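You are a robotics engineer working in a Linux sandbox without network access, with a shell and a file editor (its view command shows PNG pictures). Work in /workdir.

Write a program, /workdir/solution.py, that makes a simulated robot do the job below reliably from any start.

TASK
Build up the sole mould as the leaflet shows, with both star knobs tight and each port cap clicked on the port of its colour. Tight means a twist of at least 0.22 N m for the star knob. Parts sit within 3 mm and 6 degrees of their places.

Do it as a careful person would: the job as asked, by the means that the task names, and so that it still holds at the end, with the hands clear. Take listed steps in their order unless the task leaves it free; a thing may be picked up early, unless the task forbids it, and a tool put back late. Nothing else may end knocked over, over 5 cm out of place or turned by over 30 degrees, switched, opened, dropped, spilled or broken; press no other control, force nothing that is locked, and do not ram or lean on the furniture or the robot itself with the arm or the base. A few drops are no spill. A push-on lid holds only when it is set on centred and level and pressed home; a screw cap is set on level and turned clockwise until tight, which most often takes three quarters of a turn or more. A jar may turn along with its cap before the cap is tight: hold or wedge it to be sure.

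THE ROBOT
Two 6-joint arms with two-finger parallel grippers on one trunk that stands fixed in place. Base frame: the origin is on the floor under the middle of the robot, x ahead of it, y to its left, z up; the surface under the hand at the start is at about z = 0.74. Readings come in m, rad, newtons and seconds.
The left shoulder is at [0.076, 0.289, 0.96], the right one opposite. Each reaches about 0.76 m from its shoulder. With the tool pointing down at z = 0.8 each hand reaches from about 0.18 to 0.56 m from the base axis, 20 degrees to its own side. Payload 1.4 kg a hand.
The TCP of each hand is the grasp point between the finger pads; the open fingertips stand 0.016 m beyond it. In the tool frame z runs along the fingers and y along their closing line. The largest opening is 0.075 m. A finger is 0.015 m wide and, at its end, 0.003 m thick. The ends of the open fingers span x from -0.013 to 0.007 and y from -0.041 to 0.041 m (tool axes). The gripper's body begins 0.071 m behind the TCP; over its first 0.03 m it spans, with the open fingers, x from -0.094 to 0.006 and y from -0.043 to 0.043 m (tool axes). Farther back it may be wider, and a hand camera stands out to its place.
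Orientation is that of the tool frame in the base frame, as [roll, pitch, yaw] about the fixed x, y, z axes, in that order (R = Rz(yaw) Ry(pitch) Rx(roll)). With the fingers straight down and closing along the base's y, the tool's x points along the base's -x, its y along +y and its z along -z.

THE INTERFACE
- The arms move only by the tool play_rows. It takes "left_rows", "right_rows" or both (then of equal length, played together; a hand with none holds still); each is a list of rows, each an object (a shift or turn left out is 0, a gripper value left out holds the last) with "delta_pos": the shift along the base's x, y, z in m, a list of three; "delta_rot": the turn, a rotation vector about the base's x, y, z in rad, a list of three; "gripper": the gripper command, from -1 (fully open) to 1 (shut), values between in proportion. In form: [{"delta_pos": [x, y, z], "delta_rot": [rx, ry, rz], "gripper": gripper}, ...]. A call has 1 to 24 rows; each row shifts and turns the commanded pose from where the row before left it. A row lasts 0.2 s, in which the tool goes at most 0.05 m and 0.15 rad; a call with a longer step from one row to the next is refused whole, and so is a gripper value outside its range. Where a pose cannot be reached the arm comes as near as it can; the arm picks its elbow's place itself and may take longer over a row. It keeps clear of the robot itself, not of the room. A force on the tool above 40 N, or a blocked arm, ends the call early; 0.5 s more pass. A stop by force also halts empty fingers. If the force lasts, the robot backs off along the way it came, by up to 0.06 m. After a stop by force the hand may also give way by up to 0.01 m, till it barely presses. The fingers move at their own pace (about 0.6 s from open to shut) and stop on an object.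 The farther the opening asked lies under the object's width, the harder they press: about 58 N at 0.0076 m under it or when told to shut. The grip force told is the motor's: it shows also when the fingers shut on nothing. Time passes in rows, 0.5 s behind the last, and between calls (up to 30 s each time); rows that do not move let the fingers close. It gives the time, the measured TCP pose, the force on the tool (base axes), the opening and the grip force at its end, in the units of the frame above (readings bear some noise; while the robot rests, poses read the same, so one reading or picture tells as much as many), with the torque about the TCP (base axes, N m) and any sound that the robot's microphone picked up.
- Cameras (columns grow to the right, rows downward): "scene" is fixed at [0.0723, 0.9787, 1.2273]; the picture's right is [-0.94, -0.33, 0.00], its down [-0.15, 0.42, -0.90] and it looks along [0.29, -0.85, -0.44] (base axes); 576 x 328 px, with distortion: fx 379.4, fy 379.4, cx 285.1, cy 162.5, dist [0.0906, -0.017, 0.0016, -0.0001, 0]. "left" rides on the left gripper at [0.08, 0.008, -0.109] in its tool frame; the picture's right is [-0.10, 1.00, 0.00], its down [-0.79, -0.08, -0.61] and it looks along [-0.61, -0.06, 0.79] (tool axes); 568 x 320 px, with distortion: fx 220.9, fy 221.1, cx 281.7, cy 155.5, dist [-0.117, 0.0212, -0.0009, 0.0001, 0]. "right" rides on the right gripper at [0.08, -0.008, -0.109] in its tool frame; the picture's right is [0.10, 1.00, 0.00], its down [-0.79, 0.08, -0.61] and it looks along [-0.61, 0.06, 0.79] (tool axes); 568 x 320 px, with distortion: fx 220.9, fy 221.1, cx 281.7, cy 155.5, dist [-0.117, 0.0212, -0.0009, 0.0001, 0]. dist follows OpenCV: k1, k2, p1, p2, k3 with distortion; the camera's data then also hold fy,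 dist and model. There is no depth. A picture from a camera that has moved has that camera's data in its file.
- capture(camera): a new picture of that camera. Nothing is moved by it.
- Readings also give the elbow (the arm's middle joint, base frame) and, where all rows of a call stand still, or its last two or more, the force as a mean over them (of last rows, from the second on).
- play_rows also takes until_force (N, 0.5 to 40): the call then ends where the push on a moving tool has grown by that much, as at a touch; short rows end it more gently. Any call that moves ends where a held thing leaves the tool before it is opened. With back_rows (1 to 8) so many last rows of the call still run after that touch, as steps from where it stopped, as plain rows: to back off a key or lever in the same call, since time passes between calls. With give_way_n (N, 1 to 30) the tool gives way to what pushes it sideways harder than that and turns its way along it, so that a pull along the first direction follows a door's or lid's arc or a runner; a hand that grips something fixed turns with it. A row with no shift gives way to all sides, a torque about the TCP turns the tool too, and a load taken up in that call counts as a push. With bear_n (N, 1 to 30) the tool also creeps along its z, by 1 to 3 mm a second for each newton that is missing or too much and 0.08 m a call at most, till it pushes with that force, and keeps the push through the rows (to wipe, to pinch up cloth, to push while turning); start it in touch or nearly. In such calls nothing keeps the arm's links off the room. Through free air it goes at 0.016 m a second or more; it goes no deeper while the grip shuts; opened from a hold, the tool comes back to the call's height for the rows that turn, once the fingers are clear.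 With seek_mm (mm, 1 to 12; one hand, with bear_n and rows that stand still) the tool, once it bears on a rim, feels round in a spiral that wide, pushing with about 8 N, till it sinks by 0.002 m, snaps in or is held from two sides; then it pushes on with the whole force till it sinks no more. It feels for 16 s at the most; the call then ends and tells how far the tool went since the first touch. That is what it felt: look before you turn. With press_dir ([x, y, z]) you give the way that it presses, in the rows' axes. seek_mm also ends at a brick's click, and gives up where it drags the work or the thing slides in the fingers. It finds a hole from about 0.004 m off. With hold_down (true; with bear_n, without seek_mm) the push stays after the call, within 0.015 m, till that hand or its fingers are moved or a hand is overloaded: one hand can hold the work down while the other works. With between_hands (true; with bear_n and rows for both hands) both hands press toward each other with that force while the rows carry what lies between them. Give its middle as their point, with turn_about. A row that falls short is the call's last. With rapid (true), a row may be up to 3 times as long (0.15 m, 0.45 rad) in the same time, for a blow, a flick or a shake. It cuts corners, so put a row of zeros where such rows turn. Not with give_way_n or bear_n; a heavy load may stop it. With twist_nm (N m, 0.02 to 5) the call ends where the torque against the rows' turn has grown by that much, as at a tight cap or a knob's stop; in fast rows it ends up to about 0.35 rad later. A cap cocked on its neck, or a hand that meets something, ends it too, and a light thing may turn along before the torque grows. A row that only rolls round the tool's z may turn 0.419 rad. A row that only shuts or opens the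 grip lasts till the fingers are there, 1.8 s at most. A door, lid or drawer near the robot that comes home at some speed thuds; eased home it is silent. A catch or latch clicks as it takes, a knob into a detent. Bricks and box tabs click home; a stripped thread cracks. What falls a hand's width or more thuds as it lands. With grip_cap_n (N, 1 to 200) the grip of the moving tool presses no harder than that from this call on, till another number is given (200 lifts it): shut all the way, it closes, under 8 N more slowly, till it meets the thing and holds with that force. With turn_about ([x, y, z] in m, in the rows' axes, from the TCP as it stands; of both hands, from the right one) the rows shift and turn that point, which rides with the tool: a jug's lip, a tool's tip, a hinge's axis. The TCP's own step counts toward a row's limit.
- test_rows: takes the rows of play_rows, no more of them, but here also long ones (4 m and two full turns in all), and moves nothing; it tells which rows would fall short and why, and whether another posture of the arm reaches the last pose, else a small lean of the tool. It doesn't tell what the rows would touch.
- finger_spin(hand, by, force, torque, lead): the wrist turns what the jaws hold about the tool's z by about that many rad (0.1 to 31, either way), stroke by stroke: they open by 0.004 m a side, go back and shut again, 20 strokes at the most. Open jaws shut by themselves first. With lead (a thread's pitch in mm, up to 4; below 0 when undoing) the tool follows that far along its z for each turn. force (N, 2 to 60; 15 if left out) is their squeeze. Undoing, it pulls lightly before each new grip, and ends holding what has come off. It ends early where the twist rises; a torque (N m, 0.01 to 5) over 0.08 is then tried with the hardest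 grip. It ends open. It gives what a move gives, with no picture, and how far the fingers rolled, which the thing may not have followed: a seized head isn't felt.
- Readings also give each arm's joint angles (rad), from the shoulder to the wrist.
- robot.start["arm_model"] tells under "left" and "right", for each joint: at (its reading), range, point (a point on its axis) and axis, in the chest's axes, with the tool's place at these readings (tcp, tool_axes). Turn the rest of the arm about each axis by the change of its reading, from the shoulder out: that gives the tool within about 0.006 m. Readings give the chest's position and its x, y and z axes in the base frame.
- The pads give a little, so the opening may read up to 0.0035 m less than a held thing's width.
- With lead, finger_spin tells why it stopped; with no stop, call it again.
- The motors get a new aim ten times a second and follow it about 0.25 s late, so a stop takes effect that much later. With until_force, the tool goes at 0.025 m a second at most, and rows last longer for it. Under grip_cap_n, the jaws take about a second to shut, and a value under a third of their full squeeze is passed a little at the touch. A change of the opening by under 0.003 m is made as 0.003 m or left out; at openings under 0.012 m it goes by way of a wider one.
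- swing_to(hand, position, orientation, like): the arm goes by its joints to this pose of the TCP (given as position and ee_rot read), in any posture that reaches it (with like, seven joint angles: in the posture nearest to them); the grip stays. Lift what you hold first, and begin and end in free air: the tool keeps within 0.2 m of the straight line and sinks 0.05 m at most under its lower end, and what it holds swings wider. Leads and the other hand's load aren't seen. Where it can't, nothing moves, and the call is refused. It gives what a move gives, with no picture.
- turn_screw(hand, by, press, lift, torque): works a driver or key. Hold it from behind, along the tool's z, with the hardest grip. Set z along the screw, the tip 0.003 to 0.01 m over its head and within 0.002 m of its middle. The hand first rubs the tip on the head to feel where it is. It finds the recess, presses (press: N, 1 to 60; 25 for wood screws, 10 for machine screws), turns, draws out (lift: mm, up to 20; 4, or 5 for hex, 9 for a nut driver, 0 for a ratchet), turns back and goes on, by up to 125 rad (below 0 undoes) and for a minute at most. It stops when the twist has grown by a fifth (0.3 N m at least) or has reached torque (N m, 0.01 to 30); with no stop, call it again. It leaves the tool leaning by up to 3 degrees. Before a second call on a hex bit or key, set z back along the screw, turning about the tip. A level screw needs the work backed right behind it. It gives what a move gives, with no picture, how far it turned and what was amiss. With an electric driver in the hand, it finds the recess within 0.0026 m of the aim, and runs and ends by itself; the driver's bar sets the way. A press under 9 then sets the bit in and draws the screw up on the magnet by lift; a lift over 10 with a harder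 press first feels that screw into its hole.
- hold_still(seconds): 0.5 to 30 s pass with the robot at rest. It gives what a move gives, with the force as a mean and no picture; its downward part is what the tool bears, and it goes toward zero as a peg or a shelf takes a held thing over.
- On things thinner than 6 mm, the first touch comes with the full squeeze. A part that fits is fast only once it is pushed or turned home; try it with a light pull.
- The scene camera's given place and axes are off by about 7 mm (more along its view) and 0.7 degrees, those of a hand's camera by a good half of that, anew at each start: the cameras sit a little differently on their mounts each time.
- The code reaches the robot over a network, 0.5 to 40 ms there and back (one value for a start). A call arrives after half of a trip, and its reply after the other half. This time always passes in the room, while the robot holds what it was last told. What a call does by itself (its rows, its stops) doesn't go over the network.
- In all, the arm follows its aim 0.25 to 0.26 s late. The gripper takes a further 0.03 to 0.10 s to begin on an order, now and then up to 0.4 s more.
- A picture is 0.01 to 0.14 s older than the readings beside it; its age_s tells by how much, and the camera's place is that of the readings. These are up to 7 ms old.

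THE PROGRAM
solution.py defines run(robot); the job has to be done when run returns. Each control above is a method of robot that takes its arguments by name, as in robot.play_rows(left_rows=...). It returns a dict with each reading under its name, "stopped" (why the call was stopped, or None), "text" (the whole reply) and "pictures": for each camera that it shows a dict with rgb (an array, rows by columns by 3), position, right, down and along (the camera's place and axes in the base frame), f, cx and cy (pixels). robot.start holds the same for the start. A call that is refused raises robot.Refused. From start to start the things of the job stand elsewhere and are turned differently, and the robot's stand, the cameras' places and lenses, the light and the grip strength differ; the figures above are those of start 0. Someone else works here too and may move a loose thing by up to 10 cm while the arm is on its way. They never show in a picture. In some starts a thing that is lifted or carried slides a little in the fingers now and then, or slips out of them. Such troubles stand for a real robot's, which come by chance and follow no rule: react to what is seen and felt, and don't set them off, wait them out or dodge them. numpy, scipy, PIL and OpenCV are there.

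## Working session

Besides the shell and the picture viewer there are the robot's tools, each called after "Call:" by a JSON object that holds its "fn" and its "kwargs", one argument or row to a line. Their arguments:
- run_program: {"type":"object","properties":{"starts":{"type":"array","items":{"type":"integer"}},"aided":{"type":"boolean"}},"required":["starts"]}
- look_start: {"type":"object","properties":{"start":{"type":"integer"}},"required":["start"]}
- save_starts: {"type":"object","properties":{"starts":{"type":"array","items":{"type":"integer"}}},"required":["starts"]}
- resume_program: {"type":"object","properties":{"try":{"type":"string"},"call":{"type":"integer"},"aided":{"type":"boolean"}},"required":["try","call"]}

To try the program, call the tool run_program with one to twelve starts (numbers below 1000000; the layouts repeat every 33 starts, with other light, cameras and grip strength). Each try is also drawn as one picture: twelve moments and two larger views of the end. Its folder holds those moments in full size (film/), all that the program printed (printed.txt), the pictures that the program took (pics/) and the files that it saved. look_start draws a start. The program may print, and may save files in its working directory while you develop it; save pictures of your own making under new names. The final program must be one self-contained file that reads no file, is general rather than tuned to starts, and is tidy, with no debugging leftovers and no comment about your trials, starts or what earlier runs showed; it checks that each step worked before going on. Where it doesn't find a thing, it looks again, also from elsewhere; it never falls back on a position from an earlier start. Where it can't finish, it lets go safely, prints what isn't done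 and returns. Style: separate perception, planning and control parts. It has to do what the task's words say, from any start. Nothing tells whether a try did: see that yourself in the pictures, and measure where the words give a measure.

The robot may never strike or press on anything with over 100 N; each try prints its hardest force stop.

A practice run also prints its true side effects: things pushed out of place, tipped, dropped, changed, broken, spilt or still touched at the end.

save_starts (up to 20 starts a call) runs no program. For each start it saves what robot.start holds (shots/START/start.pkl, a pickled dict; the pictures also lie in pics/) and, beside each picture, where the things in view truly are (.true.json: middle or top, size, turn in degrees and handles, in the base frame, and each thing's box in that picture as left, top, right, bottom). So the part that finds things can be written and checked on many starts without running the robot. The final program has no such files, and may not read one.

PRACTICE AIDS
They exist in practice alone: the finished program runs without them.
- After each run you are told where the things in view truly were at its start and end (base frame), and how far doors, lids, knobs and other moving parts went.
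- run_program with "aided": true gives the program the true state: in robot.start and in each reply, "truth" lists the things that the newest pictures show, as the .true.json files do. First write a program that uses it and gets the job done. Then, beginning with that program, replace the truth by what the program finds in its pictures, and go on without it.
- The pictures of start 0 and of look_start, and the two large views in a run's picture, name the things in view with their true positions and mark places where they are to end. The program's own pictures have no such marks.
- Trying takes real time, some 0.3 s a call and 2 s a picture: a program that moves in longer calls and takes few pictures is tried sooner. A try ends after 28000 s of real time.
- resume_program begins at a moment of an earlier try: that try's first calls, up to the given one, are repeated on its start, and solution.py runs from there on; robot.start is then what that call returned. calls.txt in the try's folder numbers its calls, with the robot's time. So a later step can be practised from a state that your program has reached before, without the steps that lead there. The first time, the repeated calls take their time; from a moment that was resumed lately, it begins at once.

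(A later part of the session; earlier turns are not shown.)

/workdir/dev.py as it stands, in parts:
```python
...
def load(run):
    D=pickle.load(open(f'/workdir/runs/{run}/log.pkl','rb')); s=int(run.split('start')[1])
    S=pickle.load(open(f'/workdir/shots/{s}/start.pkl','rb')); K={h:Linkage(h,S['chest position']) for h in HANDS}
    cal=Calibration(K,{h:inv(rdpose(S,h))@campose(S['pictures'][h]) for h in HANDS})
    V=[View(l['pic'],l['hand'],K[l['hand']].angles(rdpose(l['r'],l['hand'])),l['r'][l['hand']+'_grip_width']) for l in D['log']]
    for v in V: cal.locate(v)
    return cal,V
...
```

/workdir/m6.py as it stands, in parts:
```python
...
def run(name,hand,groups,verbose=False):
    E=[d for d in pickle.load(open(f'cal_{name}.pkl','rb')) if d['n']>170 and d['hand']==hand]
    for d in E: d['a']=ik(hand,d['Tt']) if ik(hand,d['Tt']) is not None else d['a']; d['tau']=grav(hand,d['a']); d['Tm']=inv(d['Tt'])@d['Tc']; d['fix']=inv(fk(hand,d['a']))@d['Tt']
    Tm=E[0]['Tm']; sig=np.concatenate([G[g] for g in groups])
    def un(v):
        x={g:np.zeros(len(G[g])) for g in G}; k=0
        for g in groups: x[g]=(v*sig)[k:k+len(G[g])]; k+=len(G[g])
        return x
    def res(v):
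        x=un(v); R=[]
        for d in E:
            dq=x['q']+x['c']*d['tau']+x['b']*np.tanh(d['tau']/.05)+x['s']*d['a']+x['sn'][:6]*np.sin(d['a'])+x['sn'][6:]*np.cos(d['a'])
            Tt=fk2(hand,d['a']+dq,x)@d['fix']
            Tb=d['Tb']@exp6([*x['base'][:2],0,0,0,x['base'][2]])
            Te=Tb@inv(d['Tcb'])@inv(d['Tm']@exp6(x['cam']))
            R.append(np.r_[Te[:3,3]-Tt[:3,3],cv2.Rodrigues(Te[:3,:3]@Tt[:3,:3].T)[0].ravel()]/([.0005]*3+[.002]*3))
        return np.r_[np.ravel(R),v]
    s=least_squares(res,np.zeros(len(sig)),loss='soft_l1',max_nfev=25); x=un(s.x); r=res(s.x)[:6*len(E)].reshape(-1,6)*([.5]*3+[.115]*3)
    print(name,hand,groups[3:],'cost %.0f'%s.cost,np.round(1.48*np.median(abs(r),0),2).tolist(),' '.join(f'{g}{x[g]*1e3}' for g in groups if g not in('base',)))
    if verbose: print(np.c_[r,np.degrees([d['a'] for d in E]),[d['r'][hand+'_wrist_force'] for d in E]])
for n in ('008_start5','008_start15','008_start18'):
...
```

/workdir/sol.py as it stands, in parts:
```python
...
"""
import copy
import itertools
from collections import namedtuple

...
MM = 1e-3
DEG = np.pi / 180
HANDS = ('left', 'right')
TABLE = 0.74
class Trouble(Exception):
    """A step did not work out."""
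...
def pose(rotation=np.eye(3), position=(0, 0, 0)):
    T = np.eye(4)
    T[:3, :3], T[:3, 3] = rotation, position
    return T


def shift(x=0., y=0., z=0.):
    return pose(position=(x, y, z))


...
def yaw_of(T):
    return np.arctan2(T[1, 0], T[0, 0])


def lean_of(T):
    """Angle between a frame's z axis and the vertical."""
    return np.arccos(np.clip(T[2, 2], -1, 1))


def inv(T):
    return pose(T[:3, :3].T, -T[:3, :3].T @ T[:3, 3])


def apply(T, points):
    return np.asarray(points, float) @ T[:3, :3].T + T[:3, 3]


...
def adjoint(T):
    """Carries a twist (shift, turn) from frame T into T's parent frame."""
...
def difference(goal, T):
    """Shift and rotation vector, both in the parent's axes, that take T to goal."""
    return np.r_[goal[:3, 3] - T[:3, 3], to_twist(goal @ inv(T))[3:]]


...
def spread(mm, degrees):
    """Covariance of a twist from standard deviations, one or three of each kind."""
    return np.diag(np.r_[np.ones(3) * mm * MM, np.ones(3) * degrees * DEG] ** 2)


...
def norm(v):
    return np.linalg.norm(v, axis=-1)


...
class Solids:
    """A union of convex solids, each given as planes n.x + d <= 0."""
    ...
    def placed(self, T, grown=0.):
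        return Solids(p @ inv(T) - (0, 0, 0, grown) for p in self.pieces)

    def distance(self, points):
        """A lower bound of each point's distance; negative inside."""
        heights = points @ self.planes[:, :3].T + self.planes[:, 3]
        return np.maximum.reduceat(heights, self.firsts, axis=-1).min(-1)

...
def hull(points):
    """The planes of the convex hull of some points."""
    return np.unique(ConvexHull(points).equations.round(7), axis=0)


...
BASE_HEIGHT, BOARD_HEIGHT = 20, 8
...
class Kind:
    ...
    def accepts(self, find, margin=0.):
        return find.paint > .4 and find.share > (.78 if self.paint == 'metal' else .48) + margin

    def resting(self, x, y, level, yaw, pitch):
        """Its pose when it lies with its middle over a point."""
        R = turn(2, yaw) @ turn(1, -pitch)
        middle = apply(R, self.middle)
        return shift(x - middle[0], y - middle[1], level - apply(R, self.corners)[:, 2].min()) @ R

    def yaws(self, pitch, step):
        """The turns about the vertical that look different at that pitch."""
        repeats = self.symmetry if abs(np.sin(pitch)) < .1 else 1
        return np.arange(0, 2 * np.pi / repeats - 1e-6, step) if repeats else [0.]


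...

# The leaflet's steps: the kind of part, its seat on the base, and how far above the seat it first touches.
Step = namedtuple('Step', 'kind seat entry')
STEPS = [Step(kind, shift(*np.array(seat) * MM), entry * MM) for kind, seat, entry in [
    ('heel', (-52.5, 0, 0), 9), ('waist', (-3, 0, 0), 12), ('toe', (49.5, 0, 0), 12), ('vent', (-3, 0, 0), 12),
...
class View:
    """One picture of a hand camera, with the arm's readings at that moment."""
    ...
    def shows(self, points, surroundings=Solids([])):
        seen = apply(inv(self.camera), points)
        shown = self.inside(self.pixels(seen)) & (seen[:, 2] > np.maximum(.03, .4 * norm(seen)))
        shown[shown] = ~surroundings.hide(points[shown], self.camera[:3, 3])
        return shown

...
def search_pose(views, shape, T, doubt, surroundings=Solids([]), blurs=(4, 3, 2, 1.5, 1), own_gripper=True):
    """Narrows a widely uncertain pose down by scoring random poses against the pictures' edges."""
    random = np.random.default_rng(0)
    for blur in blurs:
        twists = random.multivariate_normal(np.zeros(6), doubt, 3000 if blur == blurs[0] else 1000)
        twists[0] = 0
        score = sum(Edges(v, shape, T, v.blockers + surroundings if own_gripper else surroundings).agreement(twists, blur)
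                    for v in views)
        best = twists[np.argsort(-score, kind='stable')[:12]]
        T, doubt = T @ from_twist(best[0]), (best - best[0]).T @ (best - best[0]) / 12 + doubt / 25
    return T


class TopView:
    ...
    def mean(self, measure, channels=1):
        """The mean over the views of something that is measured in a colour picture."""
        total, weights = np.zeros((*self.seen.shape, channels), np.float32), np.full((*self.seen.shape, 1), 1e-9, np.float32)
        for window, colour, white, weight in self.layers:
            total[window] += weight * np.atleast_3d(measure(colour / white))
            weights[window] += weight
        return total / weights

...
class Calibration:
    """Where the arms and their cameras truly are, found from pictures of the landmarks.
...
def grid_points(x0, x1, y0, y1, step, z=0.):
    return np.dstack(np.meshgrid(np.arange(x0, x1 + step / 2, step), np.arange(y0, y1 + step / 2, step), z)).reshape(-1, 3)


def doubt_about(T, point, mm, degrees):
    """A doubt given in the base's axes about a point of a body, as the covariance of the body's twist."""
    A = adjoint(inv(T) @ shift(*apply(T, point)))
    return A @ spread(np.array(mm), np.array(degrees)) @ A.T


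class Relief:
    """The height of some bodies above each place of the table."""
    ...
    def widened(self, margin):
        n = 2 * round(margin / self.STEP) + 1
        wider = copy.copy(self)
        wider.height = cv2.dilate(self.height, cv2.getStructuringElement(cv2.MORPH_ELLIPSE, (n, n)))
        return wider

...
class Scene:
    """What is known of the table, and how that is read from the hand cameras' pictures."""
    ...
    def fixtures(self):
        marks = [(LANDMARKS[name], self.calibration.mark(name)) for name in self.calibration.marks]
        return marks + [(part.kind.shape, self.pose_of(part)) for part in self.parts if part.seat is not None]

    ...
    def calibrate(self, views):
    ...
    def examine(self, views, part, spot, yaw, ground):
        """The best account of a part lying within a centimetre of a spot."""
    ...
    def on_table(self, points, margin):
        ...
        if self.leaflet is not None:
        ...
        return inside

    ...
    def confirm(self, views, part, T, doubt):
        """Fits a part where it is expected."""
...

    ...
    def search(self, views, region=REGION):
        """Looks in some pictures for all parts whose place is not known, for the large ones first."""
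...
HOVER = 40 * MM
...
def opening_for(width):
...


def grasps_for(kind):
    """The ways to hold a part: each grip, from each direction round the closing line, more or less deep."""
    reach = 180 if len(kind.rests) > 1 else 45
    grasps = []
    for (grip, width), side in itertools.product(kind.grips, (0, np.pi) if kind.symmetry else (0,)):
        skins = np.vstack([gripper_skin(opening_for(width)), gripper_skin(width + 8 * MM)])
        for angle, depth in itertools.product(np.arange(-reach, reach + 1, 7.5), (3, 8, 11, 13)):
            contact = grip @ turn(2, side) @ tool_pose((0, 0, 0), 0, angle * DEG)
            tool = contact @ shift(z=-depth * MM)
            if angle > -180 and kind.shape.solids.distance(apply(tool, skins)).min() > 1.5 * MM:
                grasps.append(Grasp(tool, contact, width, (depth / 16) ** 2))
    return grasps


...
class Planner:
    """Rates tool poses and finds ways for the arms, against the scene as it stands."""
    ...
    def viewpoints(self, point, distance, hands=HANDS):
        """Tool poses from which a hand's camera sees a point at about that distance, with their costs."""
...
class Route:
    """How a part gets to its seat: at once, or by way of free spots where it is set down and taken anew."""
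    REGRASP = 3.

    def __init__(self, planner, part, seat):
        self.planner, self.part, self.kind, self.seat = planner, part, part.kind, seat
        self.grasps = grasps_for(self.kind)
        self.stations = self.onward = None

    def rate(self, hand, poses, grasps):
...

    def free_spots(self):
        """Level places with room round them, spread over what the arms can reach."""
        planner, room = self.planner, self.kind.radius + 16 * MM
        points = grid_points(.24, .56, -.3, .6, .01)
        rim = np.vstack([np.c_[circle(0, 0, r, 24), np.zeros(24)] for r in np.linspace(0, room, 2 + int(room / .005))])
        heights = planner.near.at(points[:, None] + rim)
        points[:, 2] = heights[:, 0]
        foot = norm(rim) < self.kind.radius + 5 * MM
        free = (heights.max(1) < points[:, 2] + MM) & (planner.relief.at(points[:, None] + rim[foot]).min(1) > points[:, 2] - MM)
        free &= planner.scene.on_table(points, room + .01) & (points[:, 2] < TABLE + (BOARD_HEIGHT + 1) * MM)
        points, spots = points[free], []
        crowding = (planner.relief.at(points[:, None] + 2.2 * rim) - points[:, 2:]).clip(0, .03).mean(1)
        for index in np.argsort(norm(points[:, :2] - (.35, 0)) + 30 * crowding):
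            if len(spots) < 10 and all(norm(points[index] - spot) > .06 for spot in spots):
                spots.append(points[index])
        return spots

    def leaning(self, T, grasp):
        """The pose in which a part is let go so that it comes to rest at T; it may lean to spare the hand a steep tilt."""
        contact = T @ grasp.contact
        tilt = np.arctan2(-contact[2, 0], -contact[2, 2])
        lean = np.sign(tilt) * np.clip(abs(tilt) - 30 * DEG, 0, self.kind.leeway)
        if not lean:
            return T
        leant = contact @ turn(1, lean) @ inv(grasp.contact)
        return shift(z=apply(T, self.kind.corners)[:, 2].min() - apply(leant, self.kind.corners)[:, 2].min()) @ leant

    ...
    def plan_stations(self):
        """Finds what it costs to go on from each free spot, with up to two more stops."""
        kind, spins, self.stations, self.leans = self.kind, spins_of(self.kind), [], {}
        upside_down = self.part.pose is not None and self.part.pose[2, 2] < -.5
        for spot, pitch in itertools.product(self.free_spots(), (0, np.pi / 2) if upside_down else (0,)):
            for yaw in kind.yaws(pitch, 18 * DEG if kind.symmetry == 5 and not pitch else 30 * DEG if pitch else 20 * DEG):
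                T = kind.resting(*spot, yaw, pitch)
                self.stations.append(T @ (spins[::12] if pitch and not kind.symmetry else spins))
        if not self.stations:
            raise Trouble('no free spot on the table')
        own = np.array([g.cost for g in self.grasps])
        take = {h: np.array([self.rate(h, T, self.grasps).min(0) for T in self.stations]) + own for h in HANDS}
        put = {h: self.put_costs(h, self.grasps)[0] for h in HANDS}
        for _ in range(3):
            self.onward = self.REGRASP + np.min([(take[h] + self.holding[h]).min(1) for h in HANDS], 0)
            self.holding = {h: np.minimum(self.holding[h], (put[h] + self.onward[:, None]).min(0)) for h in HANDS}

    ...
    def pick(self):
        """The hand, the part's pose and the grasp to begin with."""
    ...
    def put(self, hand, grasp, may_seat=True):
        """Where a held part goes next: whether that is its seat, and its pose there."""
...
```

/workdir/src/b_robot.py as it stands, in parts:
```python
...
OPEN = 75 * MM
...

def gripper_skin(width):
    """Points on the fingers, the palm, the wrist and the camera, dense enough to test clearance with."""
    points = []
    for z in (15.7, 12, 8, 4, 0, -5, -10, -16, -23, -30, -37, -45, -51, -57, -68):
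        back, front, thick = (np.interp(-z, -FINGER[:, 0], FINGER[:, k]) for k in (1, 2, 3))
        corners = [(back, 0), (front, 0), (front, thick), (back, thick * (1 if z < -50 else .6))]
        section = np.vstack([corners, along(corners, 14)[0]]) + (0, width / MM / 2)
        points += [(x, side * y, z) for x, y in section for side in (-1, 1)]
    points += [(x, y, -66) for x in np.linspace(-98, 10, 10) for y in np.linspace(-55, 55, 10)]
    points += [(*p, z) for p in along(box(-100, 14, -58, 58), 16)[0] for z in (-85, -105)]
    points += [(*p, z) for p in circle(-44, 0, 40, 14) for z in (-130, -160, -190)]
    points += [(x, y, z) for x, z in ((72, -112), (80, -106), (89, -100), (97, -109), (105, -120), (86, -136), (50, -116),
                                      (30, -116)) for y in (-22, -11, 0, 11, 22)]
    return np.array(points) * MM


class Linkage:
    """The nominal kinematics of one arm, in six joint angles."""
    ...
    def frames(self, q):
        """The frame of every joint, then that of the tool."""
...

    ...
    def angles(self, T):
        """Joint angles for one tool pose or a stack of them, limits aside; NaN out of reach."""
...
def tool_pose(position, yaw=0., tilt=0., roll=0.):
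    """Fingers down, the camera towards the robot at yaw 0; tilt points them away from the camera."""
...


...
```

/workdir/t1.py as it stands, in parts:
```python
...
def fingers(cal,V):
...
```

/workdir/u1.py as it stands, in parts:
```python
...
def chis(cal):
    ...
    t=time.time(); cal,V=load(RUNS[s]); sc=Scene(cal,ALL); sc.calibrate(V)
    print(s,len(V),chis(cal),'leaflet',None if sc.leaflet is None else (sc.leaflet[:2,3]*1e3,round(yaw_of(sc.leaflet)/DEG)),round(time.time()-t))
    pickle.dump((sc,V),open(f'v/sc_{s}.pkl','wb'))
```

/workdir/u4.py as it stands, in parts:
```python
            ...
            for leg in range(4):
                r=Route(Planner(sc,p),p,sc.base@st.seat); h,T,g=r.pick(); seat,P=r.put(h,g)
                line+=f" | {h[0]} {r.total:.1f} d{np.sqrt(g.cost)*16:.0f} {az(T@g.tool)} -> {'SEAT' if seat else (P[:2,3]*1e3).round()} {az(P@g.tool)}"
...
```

```bash
cd /workdir; python - <<'E'
s=open('src/f_planning.py').read()
s=s.replace("def grasps_for(kind):","@functools.cache\ndef grasps_for(kind):")
a=s.index("    def free_spots"); b=s.index("    def leaning")
s=s[:a]+'''    def free_spots(self, T):
        """Level places, not too close together, that have room for the part in the attitude of pose T."""
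        planner, radius = self.planner, self.kind.radius
        outline = hull(apply(T, self.kind.corners)[:, :2])
        foot = grid_points(-radius, radius, -radius, radius, min(radius / 3, .012))
        foot = foot[(foot[:, :2] @ outline[:, :2].T + outline[:, 2]).max(1) < 4 * MM]
        points, under = self.places, self.places[:, None] + foot
        free = (planner.wide.at(under).max(1) < points[:, 2] + MM) & (self.sunk.at(under).min(1) > points[:, 2] - MM)
        points, spots = points[free], []
        points = points[planner.scene.on_table(points[:, None] + foot, .02).all(1)]
        while len(points) and len(spots) < 8:
            spots.append(points[0])
            points = points[norm(points - points[0]) > .06]
        return spots

    def list_places(self):
        """Points on the table and the boards; the uncrowded ones between the arms come first."""
        relief = self.planner.relief
        points = grid_points(.24, .56, -.3, .6, .01)
        points[:, 2] = relief.at(points)
        points = points[points[:, 2] < TABLE + (BOARD_HEIGHT + 1) * MM]
        crowding = (relief.at(points[:, None] + grid_points(-.05, .05, -.05, .05, .01)) - points[:, 2:]).clip(0, .03).mean(1)
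        self.places = points[np.argsort(norm(points[:, :2] - (.35, 0)) + 30 * crowding)]
        self.sunk = relief.widened(-6 * MM)

'''+s[b:]
s=s.replace("""        for spot, pitch in itertools.product(self.free_spots(), (0, np.pi / 2) if upside_down else (0,)):
            for yaw in kind.yaws(pitch, 18 * DEG if kind.symmetry == 5 and not pitch else 30 * DEG if pitch else 20 * DEG):
                T = kind.resting(*spot, yaw, pitch)
                self.stations.append(T @ (spins[::12] if pitch and not kind.symmetry else spins))
""","""        self.list_places()
        for pitch in (0, np.pi / 2) if upside_down else (0,):
            for yaw in kind.yaws(pitch, 30 * DEG if pitch or kind.symmetry == 1 else np.pi):
                T = kind.resting(0, 0, 0, yaw, pitch)
                variants = T @ (spins[::12] if pitch and not kind.symmetry else spins)
                self.stations += [shift(*spot) @ variants for spot in self.free_spots(T)]
""")
open('src/f_planning.py','w').write(s)
s=open('src/e_scene.py').read()
s=s.replace("""        n = 2 * round(margin / self.STEP) + 1
        wider = copy.copy(self)
        wider.height = cv2.dilate(self.height,""","""        n = 2 * round(abs(margin) / self.STEP) + 1
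        wider = copy.copy(self)
        wider.height = (cv2.dilate if margin > 0 else cv2.erode)(self.height,""")
open('src/e_scene.py','w').write(s)
s=open('src/a_geometry.py').read()
s=s.replace("import copy\n","import copy\nimport functools\n")
open('src/a_geometry.py','w').write(s)
s=open('src/b_robot.py').read()
s=s.replace("def gripper_skin(width)","@functools.lru_cache(32)\ndef gripper_skin(width)")
open('src/b_robot.py','w').write(s)
s=open('src/c_mould.py').read()
s=s.replace("""# The leaflet's steps: the kind of part, its seat on the base, and how far above the seat it first touches.
Step = namedtuple('Step', 'kind seat entry')
STEPS = [Step(kind, shift(*np.array(seat) * MM), entry * MM) for kind, seat, entry in [""","""# The leaflet's steps: the kind of part, its seat on the base, and how far above the seat it first touches.
Step = namedtuple('Step', 'kind seat entry release')
STEPS = [Step(kind, shift(*np.array(seat) * MM), entry * MM, 6.5 * MM * (kind == 'vent')) for kind, seat, entry in [""")
open('src/c_mould.py','w').write(s)
s=open('u1.py').read()
s=s.replace("chis(cal),","")
open('u1.py','w').write(s)
s=open('u4.py').read()
s=s.replace("sc.base@st.seat)","sc.base@shift(z=st.release)@st.seat)")
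open('u4.py','w').write(s)
E
cat > src/g_control.py <<'E'


# ======================================================================================
# Control
# ======================================================================================

class Dropped(Trouble):
    """The held part has left the fingers."""


def read_pose(reply, hand):
    return pose(Rotation.from_euler('xyz', reply[hand + '_ee_rot']).as_matrix(), reply[hand + '_position'])


def picture_pose(picture):
    left, _, right = np.linalg.svd(np.array([picture['right'], picture['down'], picture['along']], float).T)
    return pose(left @ right, picture['position'])


class Arm:
    """Moves one arm in the calibrated frame. Rows are worked out from the readings, which takes up the sag."""

    def __init__(self, robot, hand, calibration):
        self.robot, self.hand, self.calibration = robot, hand, calibration
        self.linkage, self.reply = calibration.linkages[hand], robot.start
        self.load, self.held_width = 0., None

    @property
    def posture(self):
        return self.linkage.angles(read_pose(self.reply, self.hand))

    @property
    def tool(self):
        return self.calibration.tool(self.hand, self.posture, self.load)

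    @property
    def width(self):
        return self.reply[self.hand + '_grip_width']

    def posture_for(self, T):
        q = self.calibration.angles(self.hand, T, self.load)
        if not np.isfinite(q).all():
            raise Trouble(f'out of reach for the {self.hand} arm')
        return q

    def play(self, steps, gripper=None, **options):
        """Plays steps (shift, rotation vector) as rows. Tells why it stopped early, if it did."""
        rows = [{'delta_pos': [float(v) for v in step[:3]], 'delta_rot': [float(v) for v in step[3:]]} for step in steps]
        if gripper is not None:
            rows[0]['gripper'] = float(gripper)
        for first in range(0, len(rows), 24):
            self.reply = self.robot.play_rows(**{self.hand + '_rows': rows[first:first + 24]}, **options)
            if self.held_width is not None and self.width < self.held_width - 5 * MM:
                raise Dropped('the part has slipped out')
            if self.reply['stopped']:
                return self.reply['stopped']
        return None

    def steps_through(self, postures, pace):
        """Steps along straight lines in joint space, from the present posture through the given ones."""
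        postures = [self.posture, *postures]
        fine = np.vstack([np.linspace(a, b, 2 + int(norm(b - a) / .05))[:-1] for a, b in zip(postures, postures[1:])] + [postures[-1]])
        poses = [self.linkage.frames(q)[-1] for q in fine]
        moves = np.array([difference(b, a) for a, b in zip(poses, poses[1:])])
        times = np.r_[0, np.cumsum(np.maximum(norm(moves[:, :3]) / .046, norm(moves[:, 3:]) / .14) / pace + 1e-9)]
        at = np.linspace(0, times[-1], 2 + int(times[-1]))
        poses = [self.linkage.frames(q)[-1] for q in np.array([np.interp(at, times, column) for column in fine.T]).T]
        return [difference(b, a) for a, b in zip(poses, poses[1:])]

    def follow(self, postures, pace=1.):
        stopped = self.play(self.steps_through(postures, pace))
        if stopped:
            raise Trouble(f'the {self.hand} arm was stopped: {stopped}')

    def line(self, T, stride=15 * MM, **options):
        """Goes straight to a pose."""
        step = difference(self.linkage.frames(self.posture_for(T))[-1], read_pose(self.reply, self.hand))
        count = 1 + int(max(norm(step[:3]) / stride, norm(step[3:]) / .08))
        return self.play([step / count] * count, **options)

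    def settle(self, T, tolerance=.5 * MM, tries=3):
        """Corrects the tool's place until it is near a pose; its height matters less."""
        for _ in range(tries):
            miss = difference(T, self.tool)
            if norm(miss[:3] * (1, 1, .5)) < tolerance and norm(miss[3:]) < tolerance / .07:
                break
            self.line(T)

    def open(self, width=OPEN):
        self.held_width, self.load = None, 0.
        self.play([np.zeros(6)], 1 - 2 * width / OPEN)

    def close(self, force):
        self.play([np.zeros(6)], 1, grip_cap_n=force)
        return self.width

    def look(self):
        picture = self.robot.capture(camera=self.hand)['pictures'][self.hand]
        return View(picture, self.hand, self.posture, self.width, self.load)
E
cat > src/h_job.py <<'E'


# ======================================================================================
# The job
# ======================================================================================

# Tool poses (x, y, z, yaw, tilt) from which each hand surveys the table; the last one is its place of rest.
SURVEY = {
    'right': [(.30, -.22, .90, 0, -15), (.38, -.22, .90, 0, -10), (.46, -.22, .90, 0, 0), (.54, -.20, .90, 0, 18),
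              (.48, -.05, .90, 0, 18), (.39, -.05, .90, 0, 0), (.31, -.04, .90, 0, -15), (.32, .07, .94, 30, 12),
              (.40, .04, .92, 100, 10), (.33, .0, .95, 110, 0), (.42, -.12, .92, 90, -10), (.40, -.16, .90, -80, -10),
              (.30, -.44, .95, -30, 0)],
    'left': [(.30, .14, .93, 0, -15), (.40, .14, .93, 0, -3), (.50, .14, .92, 0, 15), (.42, .08, .92, 60, -5),
             (.51, .30, .92, 0, 10), (.40, .30, .96, 0, -4), (.30, .32, .93, 0, -15), (.38, .30, .92, 80, -10),
             (.30, .50, .93, 0, -10), (.39, .50, .93, 0, 0), (.48, .50, .92, 0, 15), (.42, .42, .92, -70, -5),
             (.34, .30, .93, -60, -10), (.28, .52, .95, 35, 0)],
}


def survey_pose(x, y, z, yaw, tilt):
    return tool_pose((x, y, z), yaw * DEG, tilt * DEG)


class Job:
    def __init__(self, robot):
        start = robot.start
        calibration = Calibration({hand: Linkage(hand, start['chest position']) for hand in HANDS},
                                  {hand: inv(read_pose(start, hand)) @ picture_pose(start['pictures'][hand]) for hand in HANDS})
        self.scene = Scene(calibration, [step.kind for step in STEPS])
        self.arms = {hand: Arm(robot, hand, calibration) for hand in HANDS}
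        self.working = None

    def note(self, *words):
        print(*words)

    def keep(self, *things):
        pass

    # ---- getting about ---------------------------------------------------------------------

    def survey(self):
        views = []
        self.arms['right'].follow([self.arms['right'].linkage.angles(survey_pose(*SURVEY['right'][-1]))])
        for hand in HANDS:
            arm = self.arms[hand]
            for place in SURVEY[hand]:
                arm.follow([arm.linkage.angles(survey_pose(*place))])
                views.append(arm.look())
        self.scene.calibrate(views)
        self.scene.search(views)

    def travel(self, hand, T, part=None, held=None):
        """Takes an arm to a pose over everything, after the other arm has gone to rest."""
        if self.working not in (None, hand):
            self.rest()
        self.working, arm = hand, self.arms[hand]
        points = gripper_skin(round(arm.width, 3))
        if part:
            radius = part.kind.radius
            inner = grid_points(-radius, radius, -radius, radius, .012, part.kind.corners[:, 2].min())
            inner = inner[part.kind.shape.solids.distance(inner) < 8 * MM]
            points = np.vstack([points, apply(held, np.vstack([part.kind.corners, inner]))])
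        way = Planner(self.scene).way(hand, arm.posture, arm.posture_for(T), points)
        arm.follow(way[1:] if len(way) > 1 else way, .6 if part else 1.)

    def rest(self):
        if self.working:
            self.travel(self.working, survey_pose(*SURVEY[self.working][-1]))
        self.working = None

    def look(self, hand, part=None, held=None):
        view = self.arms[hand].look()
        self.scene.locate([view])
        hiding = part.kind.shape.solids.placed(view.tool @ held, 2 * MM) if part else Solids([])
        view.base = self.scene.follow(view, hiding)
        return view

    def close_views(self, point, count=2, distance=.175):
        """Pictures of a place from near by and from different sides."""
        options, views, ways = Planner(self.scene).viewpoints(point, distance), [], []
        for _ in range(count if options else 0):
            def cost(option):
                strain, hand, T, way = option
                arm = self.arms[hand]
                alike = sum(3 * max(0, 1 - norm(way - other)) for other in ways)
                return (strain + alike + (np.arccos(way[2]) / DEG - 38) ** 2 / 300 + .5 * (hand != self.working)
                        + .1 * norm(arm.calibration.angles(hand, T) - arm.posture))

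            _, hand, T, way = min(options, key=cost)
            if self.arms[hand].width < OPEN - 5 * MM and False:
                self.arms[hand].open()
            self.travel(hand, T)
            views.append(self.look(hand))
            ways.append(way)
        self.scene.locate(views)
        return views

    # ---- finding a part ----------------------------------------------------------------------

    def inspect(self, part):
        """Looks closely where a part was last seen, and takes its pose from there."""
        kind, scene = part.kind, self.scene
        spot = apply(part.pose, kind.middle)
        views = self.close_views(spot, 2, max(.175, 2 * kind.radius))
        known = scene.confirm(views, part, part.pose, doubt_about(part.pose, kind.middle, (2, 2, .5), (1, 1, 2)))
        anew = scene.examine(views, part, spot, yaw_of(part.pose) if kind.symmetry == 1 else None, Relief(scene.fixtures()))
        find = anew if anew and anew.score > known.score else known
        self.note('  inspect', part.name, f'{known.share:.2f}', anew and f'{anew.share:.2f}', f'paint {find.paint:.2f} lean {lean_of(find.pose) / DEG:.0f}',
                  (apply(find.pose, kind.middle) - spot).round(4) * 1e3)
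        self.keep('inspect', part.name, views, find.pose)
        part.pose = find.pose if kind.accepts(find) else None
        return part.pose is not None

    def locate(self, part):
        if part.pose is None or not self.inspect(part):
            raise Trouble(f'the {part.name} is not to be seen')

    # ---- taking and placing --------------------------------------------------------------------

    def take(self, part, hand, T, grasp):
        """Picks a part up. Gives its pose in the tool frame."""
        arm, kind, scene = self.arms[hand], part.kind, self.scene
        self.travel(hand, shift(z=HOVER) @ T @ grasp.tool)
        arm.open(opening_for(grasp.width) if grasp.width > .04 else grasp.width + 30 * MM)
        view = self.look(hand)
        find = scene.confirm([view], part, T, doubt_about(T, kind.middle, (1, 1, .3), (.3, .3, 1)))
        self.note('  before', f'{find.share:.2f}', (difference(find.pose, T) * [1e3, 1e3, 1e3, 57, 57, 57]).round(1))
        self.keep('before', part.name, [view], find.pose)
        if not kind.accepts(find, -.1):
            raise Trouble(f'the {part.name} is no longer there')
        T = find.pose
        arm.open(opening_for(grasp.width))
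        arm.line(shift(z=12 * MM) @ T @ grasp.tool)
        arm.line(shift(z=3 * MM) @ T @ grasp.tool, 5 * MM)
        arm.settle(T @ grasp.tool, .7 * MM)
        held = inv(arm.tool) @ T
        self.note('  at grasp', (difference(T @ grasp.tool, arm.tool) * [1e3, 1e3, 1e3, 57, 57, 57]).round(1))
        width = arm.close(kind.force)
        self.note('  width', width, grasp.width, arm.reply[hand + '_grip_force'])
        if not -6 * MM < width - grasp.width < 5 * MM:
            arm.open(opening_for(grasp.width))
            raise Trouble(f'the fingers missed the {part.name}')
        part.hand, arm.held_width, arm.load = hand, width, kind.mass
        held = shift(y=-(held @ grasp.contact)[1, 3]) @ held
        arm.line(shift(z=HOVER if part.name != 'pin' else HOVER) @ arm.tool, 8 * MM)
        return self.in_hand(part, held, grasp, (1, .5, .5), (1.5, 2, 3))[0]

    def in_hand(self, part, held, grasp, mm, degrees):
        """Looks at a held part. Gives its pose in the tool frame, and the base's pose if that shows."""
        view = self.look(part.hand, part, held)
        A = adjoint(inv(held) @ shift(*(held @ grasp.contact)[:3, 3]))
        find = self.scene.in_hand(view, part.kind, held, A @ spread(np.array(mm), np.array(degrees)) @ A.T)
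        self.note('  in hand', f'{find.share:.2f}', (difference(find.pose @ grasp.contact, held @ grasp.contact) * [1e3, 1e3, 1e3, 57, 57, 57]).round(1),
                  'width', view.width, 'base', None if view.base is None else (difference(view.base, self.scene.base) * [1e3, 1e3, 1e3, 57, 57, 57]).round(1))
        self.keep('hand', part.name, [view], view.tool @ find.pose)
        return find.pose, view.base

    def let_go(self, part, grasp, held):
        arm = self.arms[part.hand]
        part.pose, part.hand = arm.tool @ held, None
        arm.open(grasp.width + 14 * MM)
        arm.line(shift(z=HOVER) @ arm.tool, 10 * MM)

    def set_down(self, part, T, held, grasp):
        arm = self.arms[part.hand]
        self.travel(part.hand, shift(z=25 * MM) @ T @ inv(held), part, held)
        held, _ = self.in_hand(part, held, grasp, (.5, .3, .5), (.5, 1, 1))
        arm.line(shift(z=5 * MM) @ T @ inv(held))
        arm.settle(shift(z=2 * MM) @ T @ inv(held), .7 * MM)
        arm.line(shift(z=-1 * MM) @ T @ inv(held), 2 * MM)
        self.note('  set down', (difference(T, arm.tool @ held) * [1e3, 1e3, 1e3, 57, 57, 57]).round(1))
        self.let_go(part, grasp, held)
        middle = apply(part.pose, part.kind.middle)
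        pitch = min(part.kind.rests, key=lambda p: abs(p - lean_of(T)))
        part.pose = part.kind.resting(*middle[:2], apply(T, part.kind.corners)[:, 2].min(),
                                      np.arctan2(-T[1, 2], -T[0, 2]) if np.sin(pitch) > .1 else yaw_of(T), pitch)

    def insert(self, part, step, T, held, grasp):
        arm, scene = self.arms[part.hand], self.scene
        seat = shift(z=-step.release) @ inv(scene.base) @ T
        self.travel(part.hand, shift(z=step.entry + 22 * MM) @ scene.base @ seat @ inv(held), part, held)
        base = scene.base
        for gap in (10, 3):
            arm.line(shift(z=step.entry + gap * MM) @ base @ seat @ inv(held), 5 * MM)
            held, seen = self.in_hand(part, held, grasp, (.5, .3, .5), (.5, 1, 1))
            base = scene.base if seen is None else seen
        goal = base @ seat @ inv(held)
        arm.settle(shift(z=step.entry + 1.5 * MM) @ goal, .4 * MM, 4)
        self.note('  over seat', (difference(shift(z=step.entry) @ goal, arm.tool) * [1e3, 1e3, 1e3, 57, 57, 57]).round(1))
        self.push_in(part, step, goal)
        self.keep('seated', part.name, [self.look(part.hand, part, held)], arm.tool @ held)
        self.let_go(part, grasp, held)
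        part.seat = seat

    def push_in(self, part, step, goal):
        arm = self.arms[part.hand]
        for z in np.r_[np.arange(step.entry - 3 * MM, step.release, -6 * MM), step.release - 2 * MM]:
            stopped = arm.line(shift(z=z) @ goal, 3 * MM, until_force=12)
            self.note(f'   to {z * 1e3:.0f}', (difference(arm.tool, goal) * [1e3, 1e3, 1e3, 57, 57, 57]).round(1), arm.reply[arm.hand + '_wrist_force'], stopped)
            if stopped:
                break

    def install(self, step):
        part = next(p for p in self.scene.parts if p.name == step.kind and p.seat is None)
        for _ in range(4):
            self.locate(part)
            route = Route(Planner(self.scene, part), part, self.scene.base @ shift(z=step.release) @ step.seat)
            hand, T, grasp = route.pick()
            self.note(part.name, hand, f'cost {route.total:.1f}', 'tilt', round(np.arccos(-(T @ grasp.tool)[2, 2]) / DEG))
            held = self.take(part, hand, T, grasp)
            grasp = grasp._replace(tool=inv(held))
            at_seat, T = route.put(hand, grasp)
            if at_seat:
                return self.insert(part, step, T, held, grasp)
            self.set_down(part, T, held, grasp)
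E
./build.sh
cat > devrun.py <<'E'
"""Dev harness: logs calls and kept views."""
import sys,pickle,time,traceback,os
os.environ['OMP_NUM_THREADS']=os.environ['OPENBLAS_NUM_THREADS']='1'
from sol import *
cv2.setNumThreads(1)
np.set_printoptions(precision=1,suppress=True,linewidth=200)
class Spy:
    def __init__(s,r): s.r=r; s.start=r.start; s.Refused=r.Refused; s.f=open('texts.txt','w'); s.n=0
    def __getattr__(s,name):
        def f(**k):
            out=getattr(s.r,name)(**k); s.n+=1
            if name!='capture':
                t=out['text']; t=' '.join(l for l in t.split('\n') if not l.startswith(('left_','right_','chest','clock')))
                s.f.write(f"{s.n} {name} {[(a,len(b) if a.endswith('rows') else b) for a,b in k.items()]} {out.get('stopped')} | {t[:400]}\n"); s.f.flush()
            return out
        return f
class DevJob(Job):
    def __init__(s,robot):
        s.spy=Spy(robot); Job.__init__(s,s.spy); s.out=open('log.txt','w'); s.k=open('kept.pkl','wb')
    def note(s,*w): print(f'[{s.spy.n}]',*w,file=s.out,flush=True)
    def keep(s,*t): pickle.dump((s.spy.n,*t),s.k); s.k.flush()
    def snap(s,name='scene'): pickle.dump(s.scene,open(name+'.pkl','wb'))
def guarded(job,f):
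    try: f()
    except Exception: job.note(traceback.format_exc()[-900:]); print('EXC')
    job.snap()
E
cat > solution.py <<'E'
import sys; sys.path.insert(0,'/workdir')
from devrun import *
def run(robot):
    job=DevJob(robot)
    def f():
        job.survey()
        for step in STEPS[:8]: job.install(step)
        job.rest()
    guarded(job,f)
E
export OMP_NUM_THREADS=1 OPENBLAS_NUM_THREADS=1; (python u1.py 26 >/dev/null; python u2.py - 26 >/dev/null; python u4.py 26 | grep -v "pin\|collar")
```

```text
start 26 [432. 221.] -164
   heel 0.4s  | l 4.3 d13 t-0 y-28 -> [349. -10.] t0 y30 | l 0.6 d11 t0 y-150 -> SEAT t0 y16
   waist 0.4s  | r 4.3 d13 t0 y91 -> [350. -10.] t0 y-60 | l 0.6 d11 t0 y-60 -> SEAT t0 y16
   toe 0.4s  | r 4.3 d13 t0 y-90 -> [351.   0.] t0 y30 | l 0.6 d11 t0 y-150 -> SEAT t0 y16
   vent 0.1s  | l 1.0 d13 t0 y2 -> SEAT t0 y-119
   outer ring 0.3s  | l 3.6 d3 t0 y87 -> [358. -63.] t0 y-120 | l 0.5 d11 t0 y60 -> SEAT t0 y16
   inner ring 0.1s  | l 0.5 d11 t0 y89 -> SEAT t0 y16
   plate 0.1s  | l 1.1 d3 t15 y89 -> SEAT t15 y16
   sprue 0.4s  | r 4.9 d13 t30 y13 -> SEAT t30 y61
   knob 0.6s  TROUBLE no way to take the knob to its seat
   knob 0.0s  | r 1.8 d3 t22 y-0 -> SEAT t23 y70
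   red cap 0.7s  | r 6.8 d13 t30 y-32 -> [346.   4.] t-42 y135 | l 0.0 d3 t0 y-150 -> SEAT t0 y76
   blue cap 0.8s  | r 7.2 d13 t-30 y143 -> [346.   0.] t42 y-0 | l 0.4 d8 t7 y-0 -> SEAT t7 y1
```

Call:
{"fn": "run_program", "kwargs": {
  "starts": [0]
}}

```text
start 0: the program ran to its end; ended at 150 s after 113 calls; force stops 0; side effects: none; picture: runs/013_start0/film.png
truly, at the start (base frame, m): mould base middle [0.417, 0.159, 0.775], turned 19.0 degrees; outer side ring middle [0.284, 0.432, 0.76], turned -91.0 degrees; inner side ring middle [0.357, 0.485, 0.76], turned 86.0 degrees; core plate middle [0.474, 0.429, 0.774], turned -91.0 degrees; heel insert middle [0.256, -0.055, 0.754], turned -180.0 degrees; waist insert middle [0.312, -0.15, 0.754], turned -90.0 degrees; toe insert middle [0.314, -0.248, 0.754], turned -139.0 degrees; vent plug middle [0.351, -0.025, 0.755], turned 126.0 degrees; guide pin middle [0.515, -0.05, 0.777], turned -90.0 degrees; guide pin middle [0.515, -0.092, 0.777], turned -90.0 degrees; guide pin middle [0.515, -0.134, 0.777], turned -90.0 degrees; guide pin middle [0.515, -0.176, 0.777], turned -90.0 degrees; sprue bush middle [0.515, -0.235, 0.765], turned -90.0 degrees; clamp collar middle [0.385, -0.098, 0.752], turned -90.0 degrees; clamp collar middle [0.567, -0.186, 0.744], turned -56.0 degrees; star knob middle [0.435, -0.024, 0.76], turned 116.0 degrees
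truly, at the end (base frame, m): mould base middle [0.417, 0.159, 0.775], turned 19.0 degrees; outer side ring middle [0.284, 0.432, 0.76], turned -91.0 degrees; inner side ring middle [0.357, 0.485, 0.76], turned 86.0 degrees; core plate middle [0.474, 0.429, 0.774], turned -91.0 degrees; heel insert middle [0.369, 0.142, 0.768], turned 20.0 degrees; waist insert middle [0.367, -0.152, 0.754], turned -97.0 degrees; toe insert middle [0.314, -0.248, 0.754], turned -139.0 degrees; vent plug middle [0.351, -0.025, 0.755], turned 126.0 degrees; guide pin middle [0.515, -0.05, 0.777], turned -90.0 degrees; guide pin middle [0.515, -0.092, 0.777], turned -90.0 degrees; guide pin middle [0.515, -0.134, 0.777], turned -90.0 degrees; guide pin middle [0.515, -0.176, 0.777], turned -90.0 degrees; sprue bush middle [0.515, -0.235, 0.765], turned -90.0 degrees; clamp collar middle [0.385, -0.098, 0.752], turned -90.0 degrees; clamp collar middle [0.567, -0.186, 0.744], turned -56.0 degrees; star knob middle [0.435, -0.024, 0.76], turned 116.0 degrees
EXC
```

```bash
cd /workdir && ls && wc -l src/*.py && cat build.sh && cat solution.py && cat devrun.py && cat runs/013_start0/log.txt | tail -60
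```

```text
__pycache__
b0.pkl
b1_1.pkl
b1_2.2.pkl
base_rect.png
build.sh
cal_008_start15.pkl
cal_008_start18.pkl
cal_008_start5.pkl
dev.py
devrun.py
ef.py
geo.py
kin.py
m1.py
m10.py
m11.py
m12.py
m13.py
m14.py
m15.py
m16.py
m2.py
m3.py
m4.py
m5.py
m6.py
m7.py
m8.py
m9.py
mont.py
pics
plt.py
runs
shots
sol.py
solution.py
src
start0
t1.py
t2.py
t3.py
t4.py
t5.py
u1.py
u2.py
u3.py
u4.py
up.py
v
  159 src/a_geometry.py
  172 src/b_robot.py
  193 src/c_mould.py
  335 src/d_vision.py
  425 src/e_scene.py
  224 src/f_planning.py
   99 src/g_control.py
  215 src/h_job.py
 1822 total
#!/bin/bash
cd /workdir; cat src/*.py > sol.py
import sys; sys.path.insert(0,'/workdir')
from devrun import *
def run(robot):
    job=DevJob(robot)
    def f():
        job.survey()
        for step in STEPS[:8]: job.install(step)
        job.rest()
    guarded(job,f)
"""Dev harness: logs calls and kept views."""
import sys,pickle,time,traceback,os
os.environ['OMP_NUM_THREADS']=os.environ['OPENBLAS_NUM_THREADS']='1'
from sol import *
cv2.setNumThreads(1)
np.set_printoptions(precision=1,suppress=True,linewidth=200)
class Spy:
    def __init__(s,r): s.r=r; s.start=r.start; s.Refused=r.Refused; s.f=open('texts.txt','w'); s.n=0
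    def __getattr__(s,name):
        def f(**k):
            out=getattr(s.r,name)(**k); s.n+=1
            if name!='capture':
                t=out['text']; t=' '.join(l for l in t.split('\n') if not l.startswith(('left_','right_','chest','clock')))
                s.f.write(f"{s.n} {name} {[(a,len(b) if a.endswith('rows') else b) for a,b in k.items()]} {out.get('stopped')} | {t[:400]}\n"); s.f.flush()
            return out
        return f
class DevJob(Job):
    def __init__(s,robot):
        s.spy=Spy(robot); Job.__init__(s,s.spy); s.out=open('log.txt','w'); s.k=open('kept.pkl','wb')
    def note(s,*w): print(f'[{s.spy.n}]',*w,file=s.out,flush=True)
    def keep(s,*t): pickle.dump((s.spy.n,*t),s.k); s.k.flush()
    def snap(s,name='scene'): pickle.dump(s.scene,open(name+'.pkl','wb'))
def guarded(job,f):
    try: f()
    except Exception: job.note(traceback.format_exc()[-900:]); print('EXC')
    job.snap()
[60]   inspect heel 0.97 0.96 paint 0.93 lean 0 [ 0.7  0.  -1. ]
[60] heel left cost 4.8 tilt 8
[63]   before 0.99 [-1.2 -0.8  0.1  0.  -0.1 -0.1]
[67]   at grasp [-0.1 -0.1 -0.   0.  -0.1 -0.2]
[68]   width 0.0443 0.0445 58.5
[70]   in hand 0.76 [-0.2 -0.1 -0.2  0.7  0.1 -0.1] width 0.0443 base [-0.4  0.   1.6  0.1  0.1  0. ]
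[73]   in hand 0.95 [ 0.1  0.1 -0.1 -0.2 -0.5 -0.1] width 0.0443 base [-0.2 -0.   0.  -0.1  0.  -0. ]
[78]   set down [-0.6  0.5 -0.   0.2  0.3 -0.1]
[84]   inspect heel 1.00 1.00 paint 0.91 lean 0 [ 0.8  0.2 -0.7]
[84] heel left cost 0.7 tilt 0
[87]   before 1.00 [ 0.7  0.2  0.1  0.  -0.   0.1]
[91]   at grasp [-0.1  0.  -0.5  0.4  0.  -0.2]
[92]   width 0.045 0.0445 58.1
[94]   in hand 0.94 [ 0.4  0.2 -0.3 -0.1 -0.4  0. ] width 0.045 base [0.  0.4 1.4 0.2 0.  0. ]
[97]   in hand 0.94 [ 0.1 -0.  -0.2 -0.  -0.1  0.1] width 0.045 base [-0.6  0.2  1.3 -0.   0.   0.1]
[99]   in hand 0.85 [ 0.1 -0.  -0.1 -0.1  0.2  0.2] width 0.045 base [-0.1  0.1  1.3 -0.1 -0.  -0. ]
[103]   over seat [ 1.  -1.  -1.   0.1 -0.2 -0.1]
[104]    to 6 [-0.5  0.4  9.4 -0.2  0.  -0.3] [-1.2, 0.6, -0.8] None
[105]    to 0 [ 1.1  0.4  0.5 -0.1  0.1  0.1] [-4.1, 1.8, 0.6] None
[106]    to -2 [ 0.9 -0.4 -0.3  0.1 -0.1  0.2] [4.4, -2.2, -0.7] None
[113]   inspect waist 0.03 None paint 0.00 lean 0 [-0.5  1.2 -0. ]
[113] Traceback (most recent call last):
  File "/workdir/devrun.py", line 24, in guarded
    try: f()
         ~^^
  File "solution.py", line 7, in f
    for step in STEPS[:8]: job.install(step)
                           ~~~~~~~~~~~^^^^^^
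  File "/workdir/sol.py", line 1813, in install
    self.locate(part)
    ~~~~~~~~~~~^^^^^^
  File "/workdir/sol.py", line 1723, in locate
    raise Trouble(f'the {part.name} is not to be seen')
sol.Trouble: the waist is not to be seen
```

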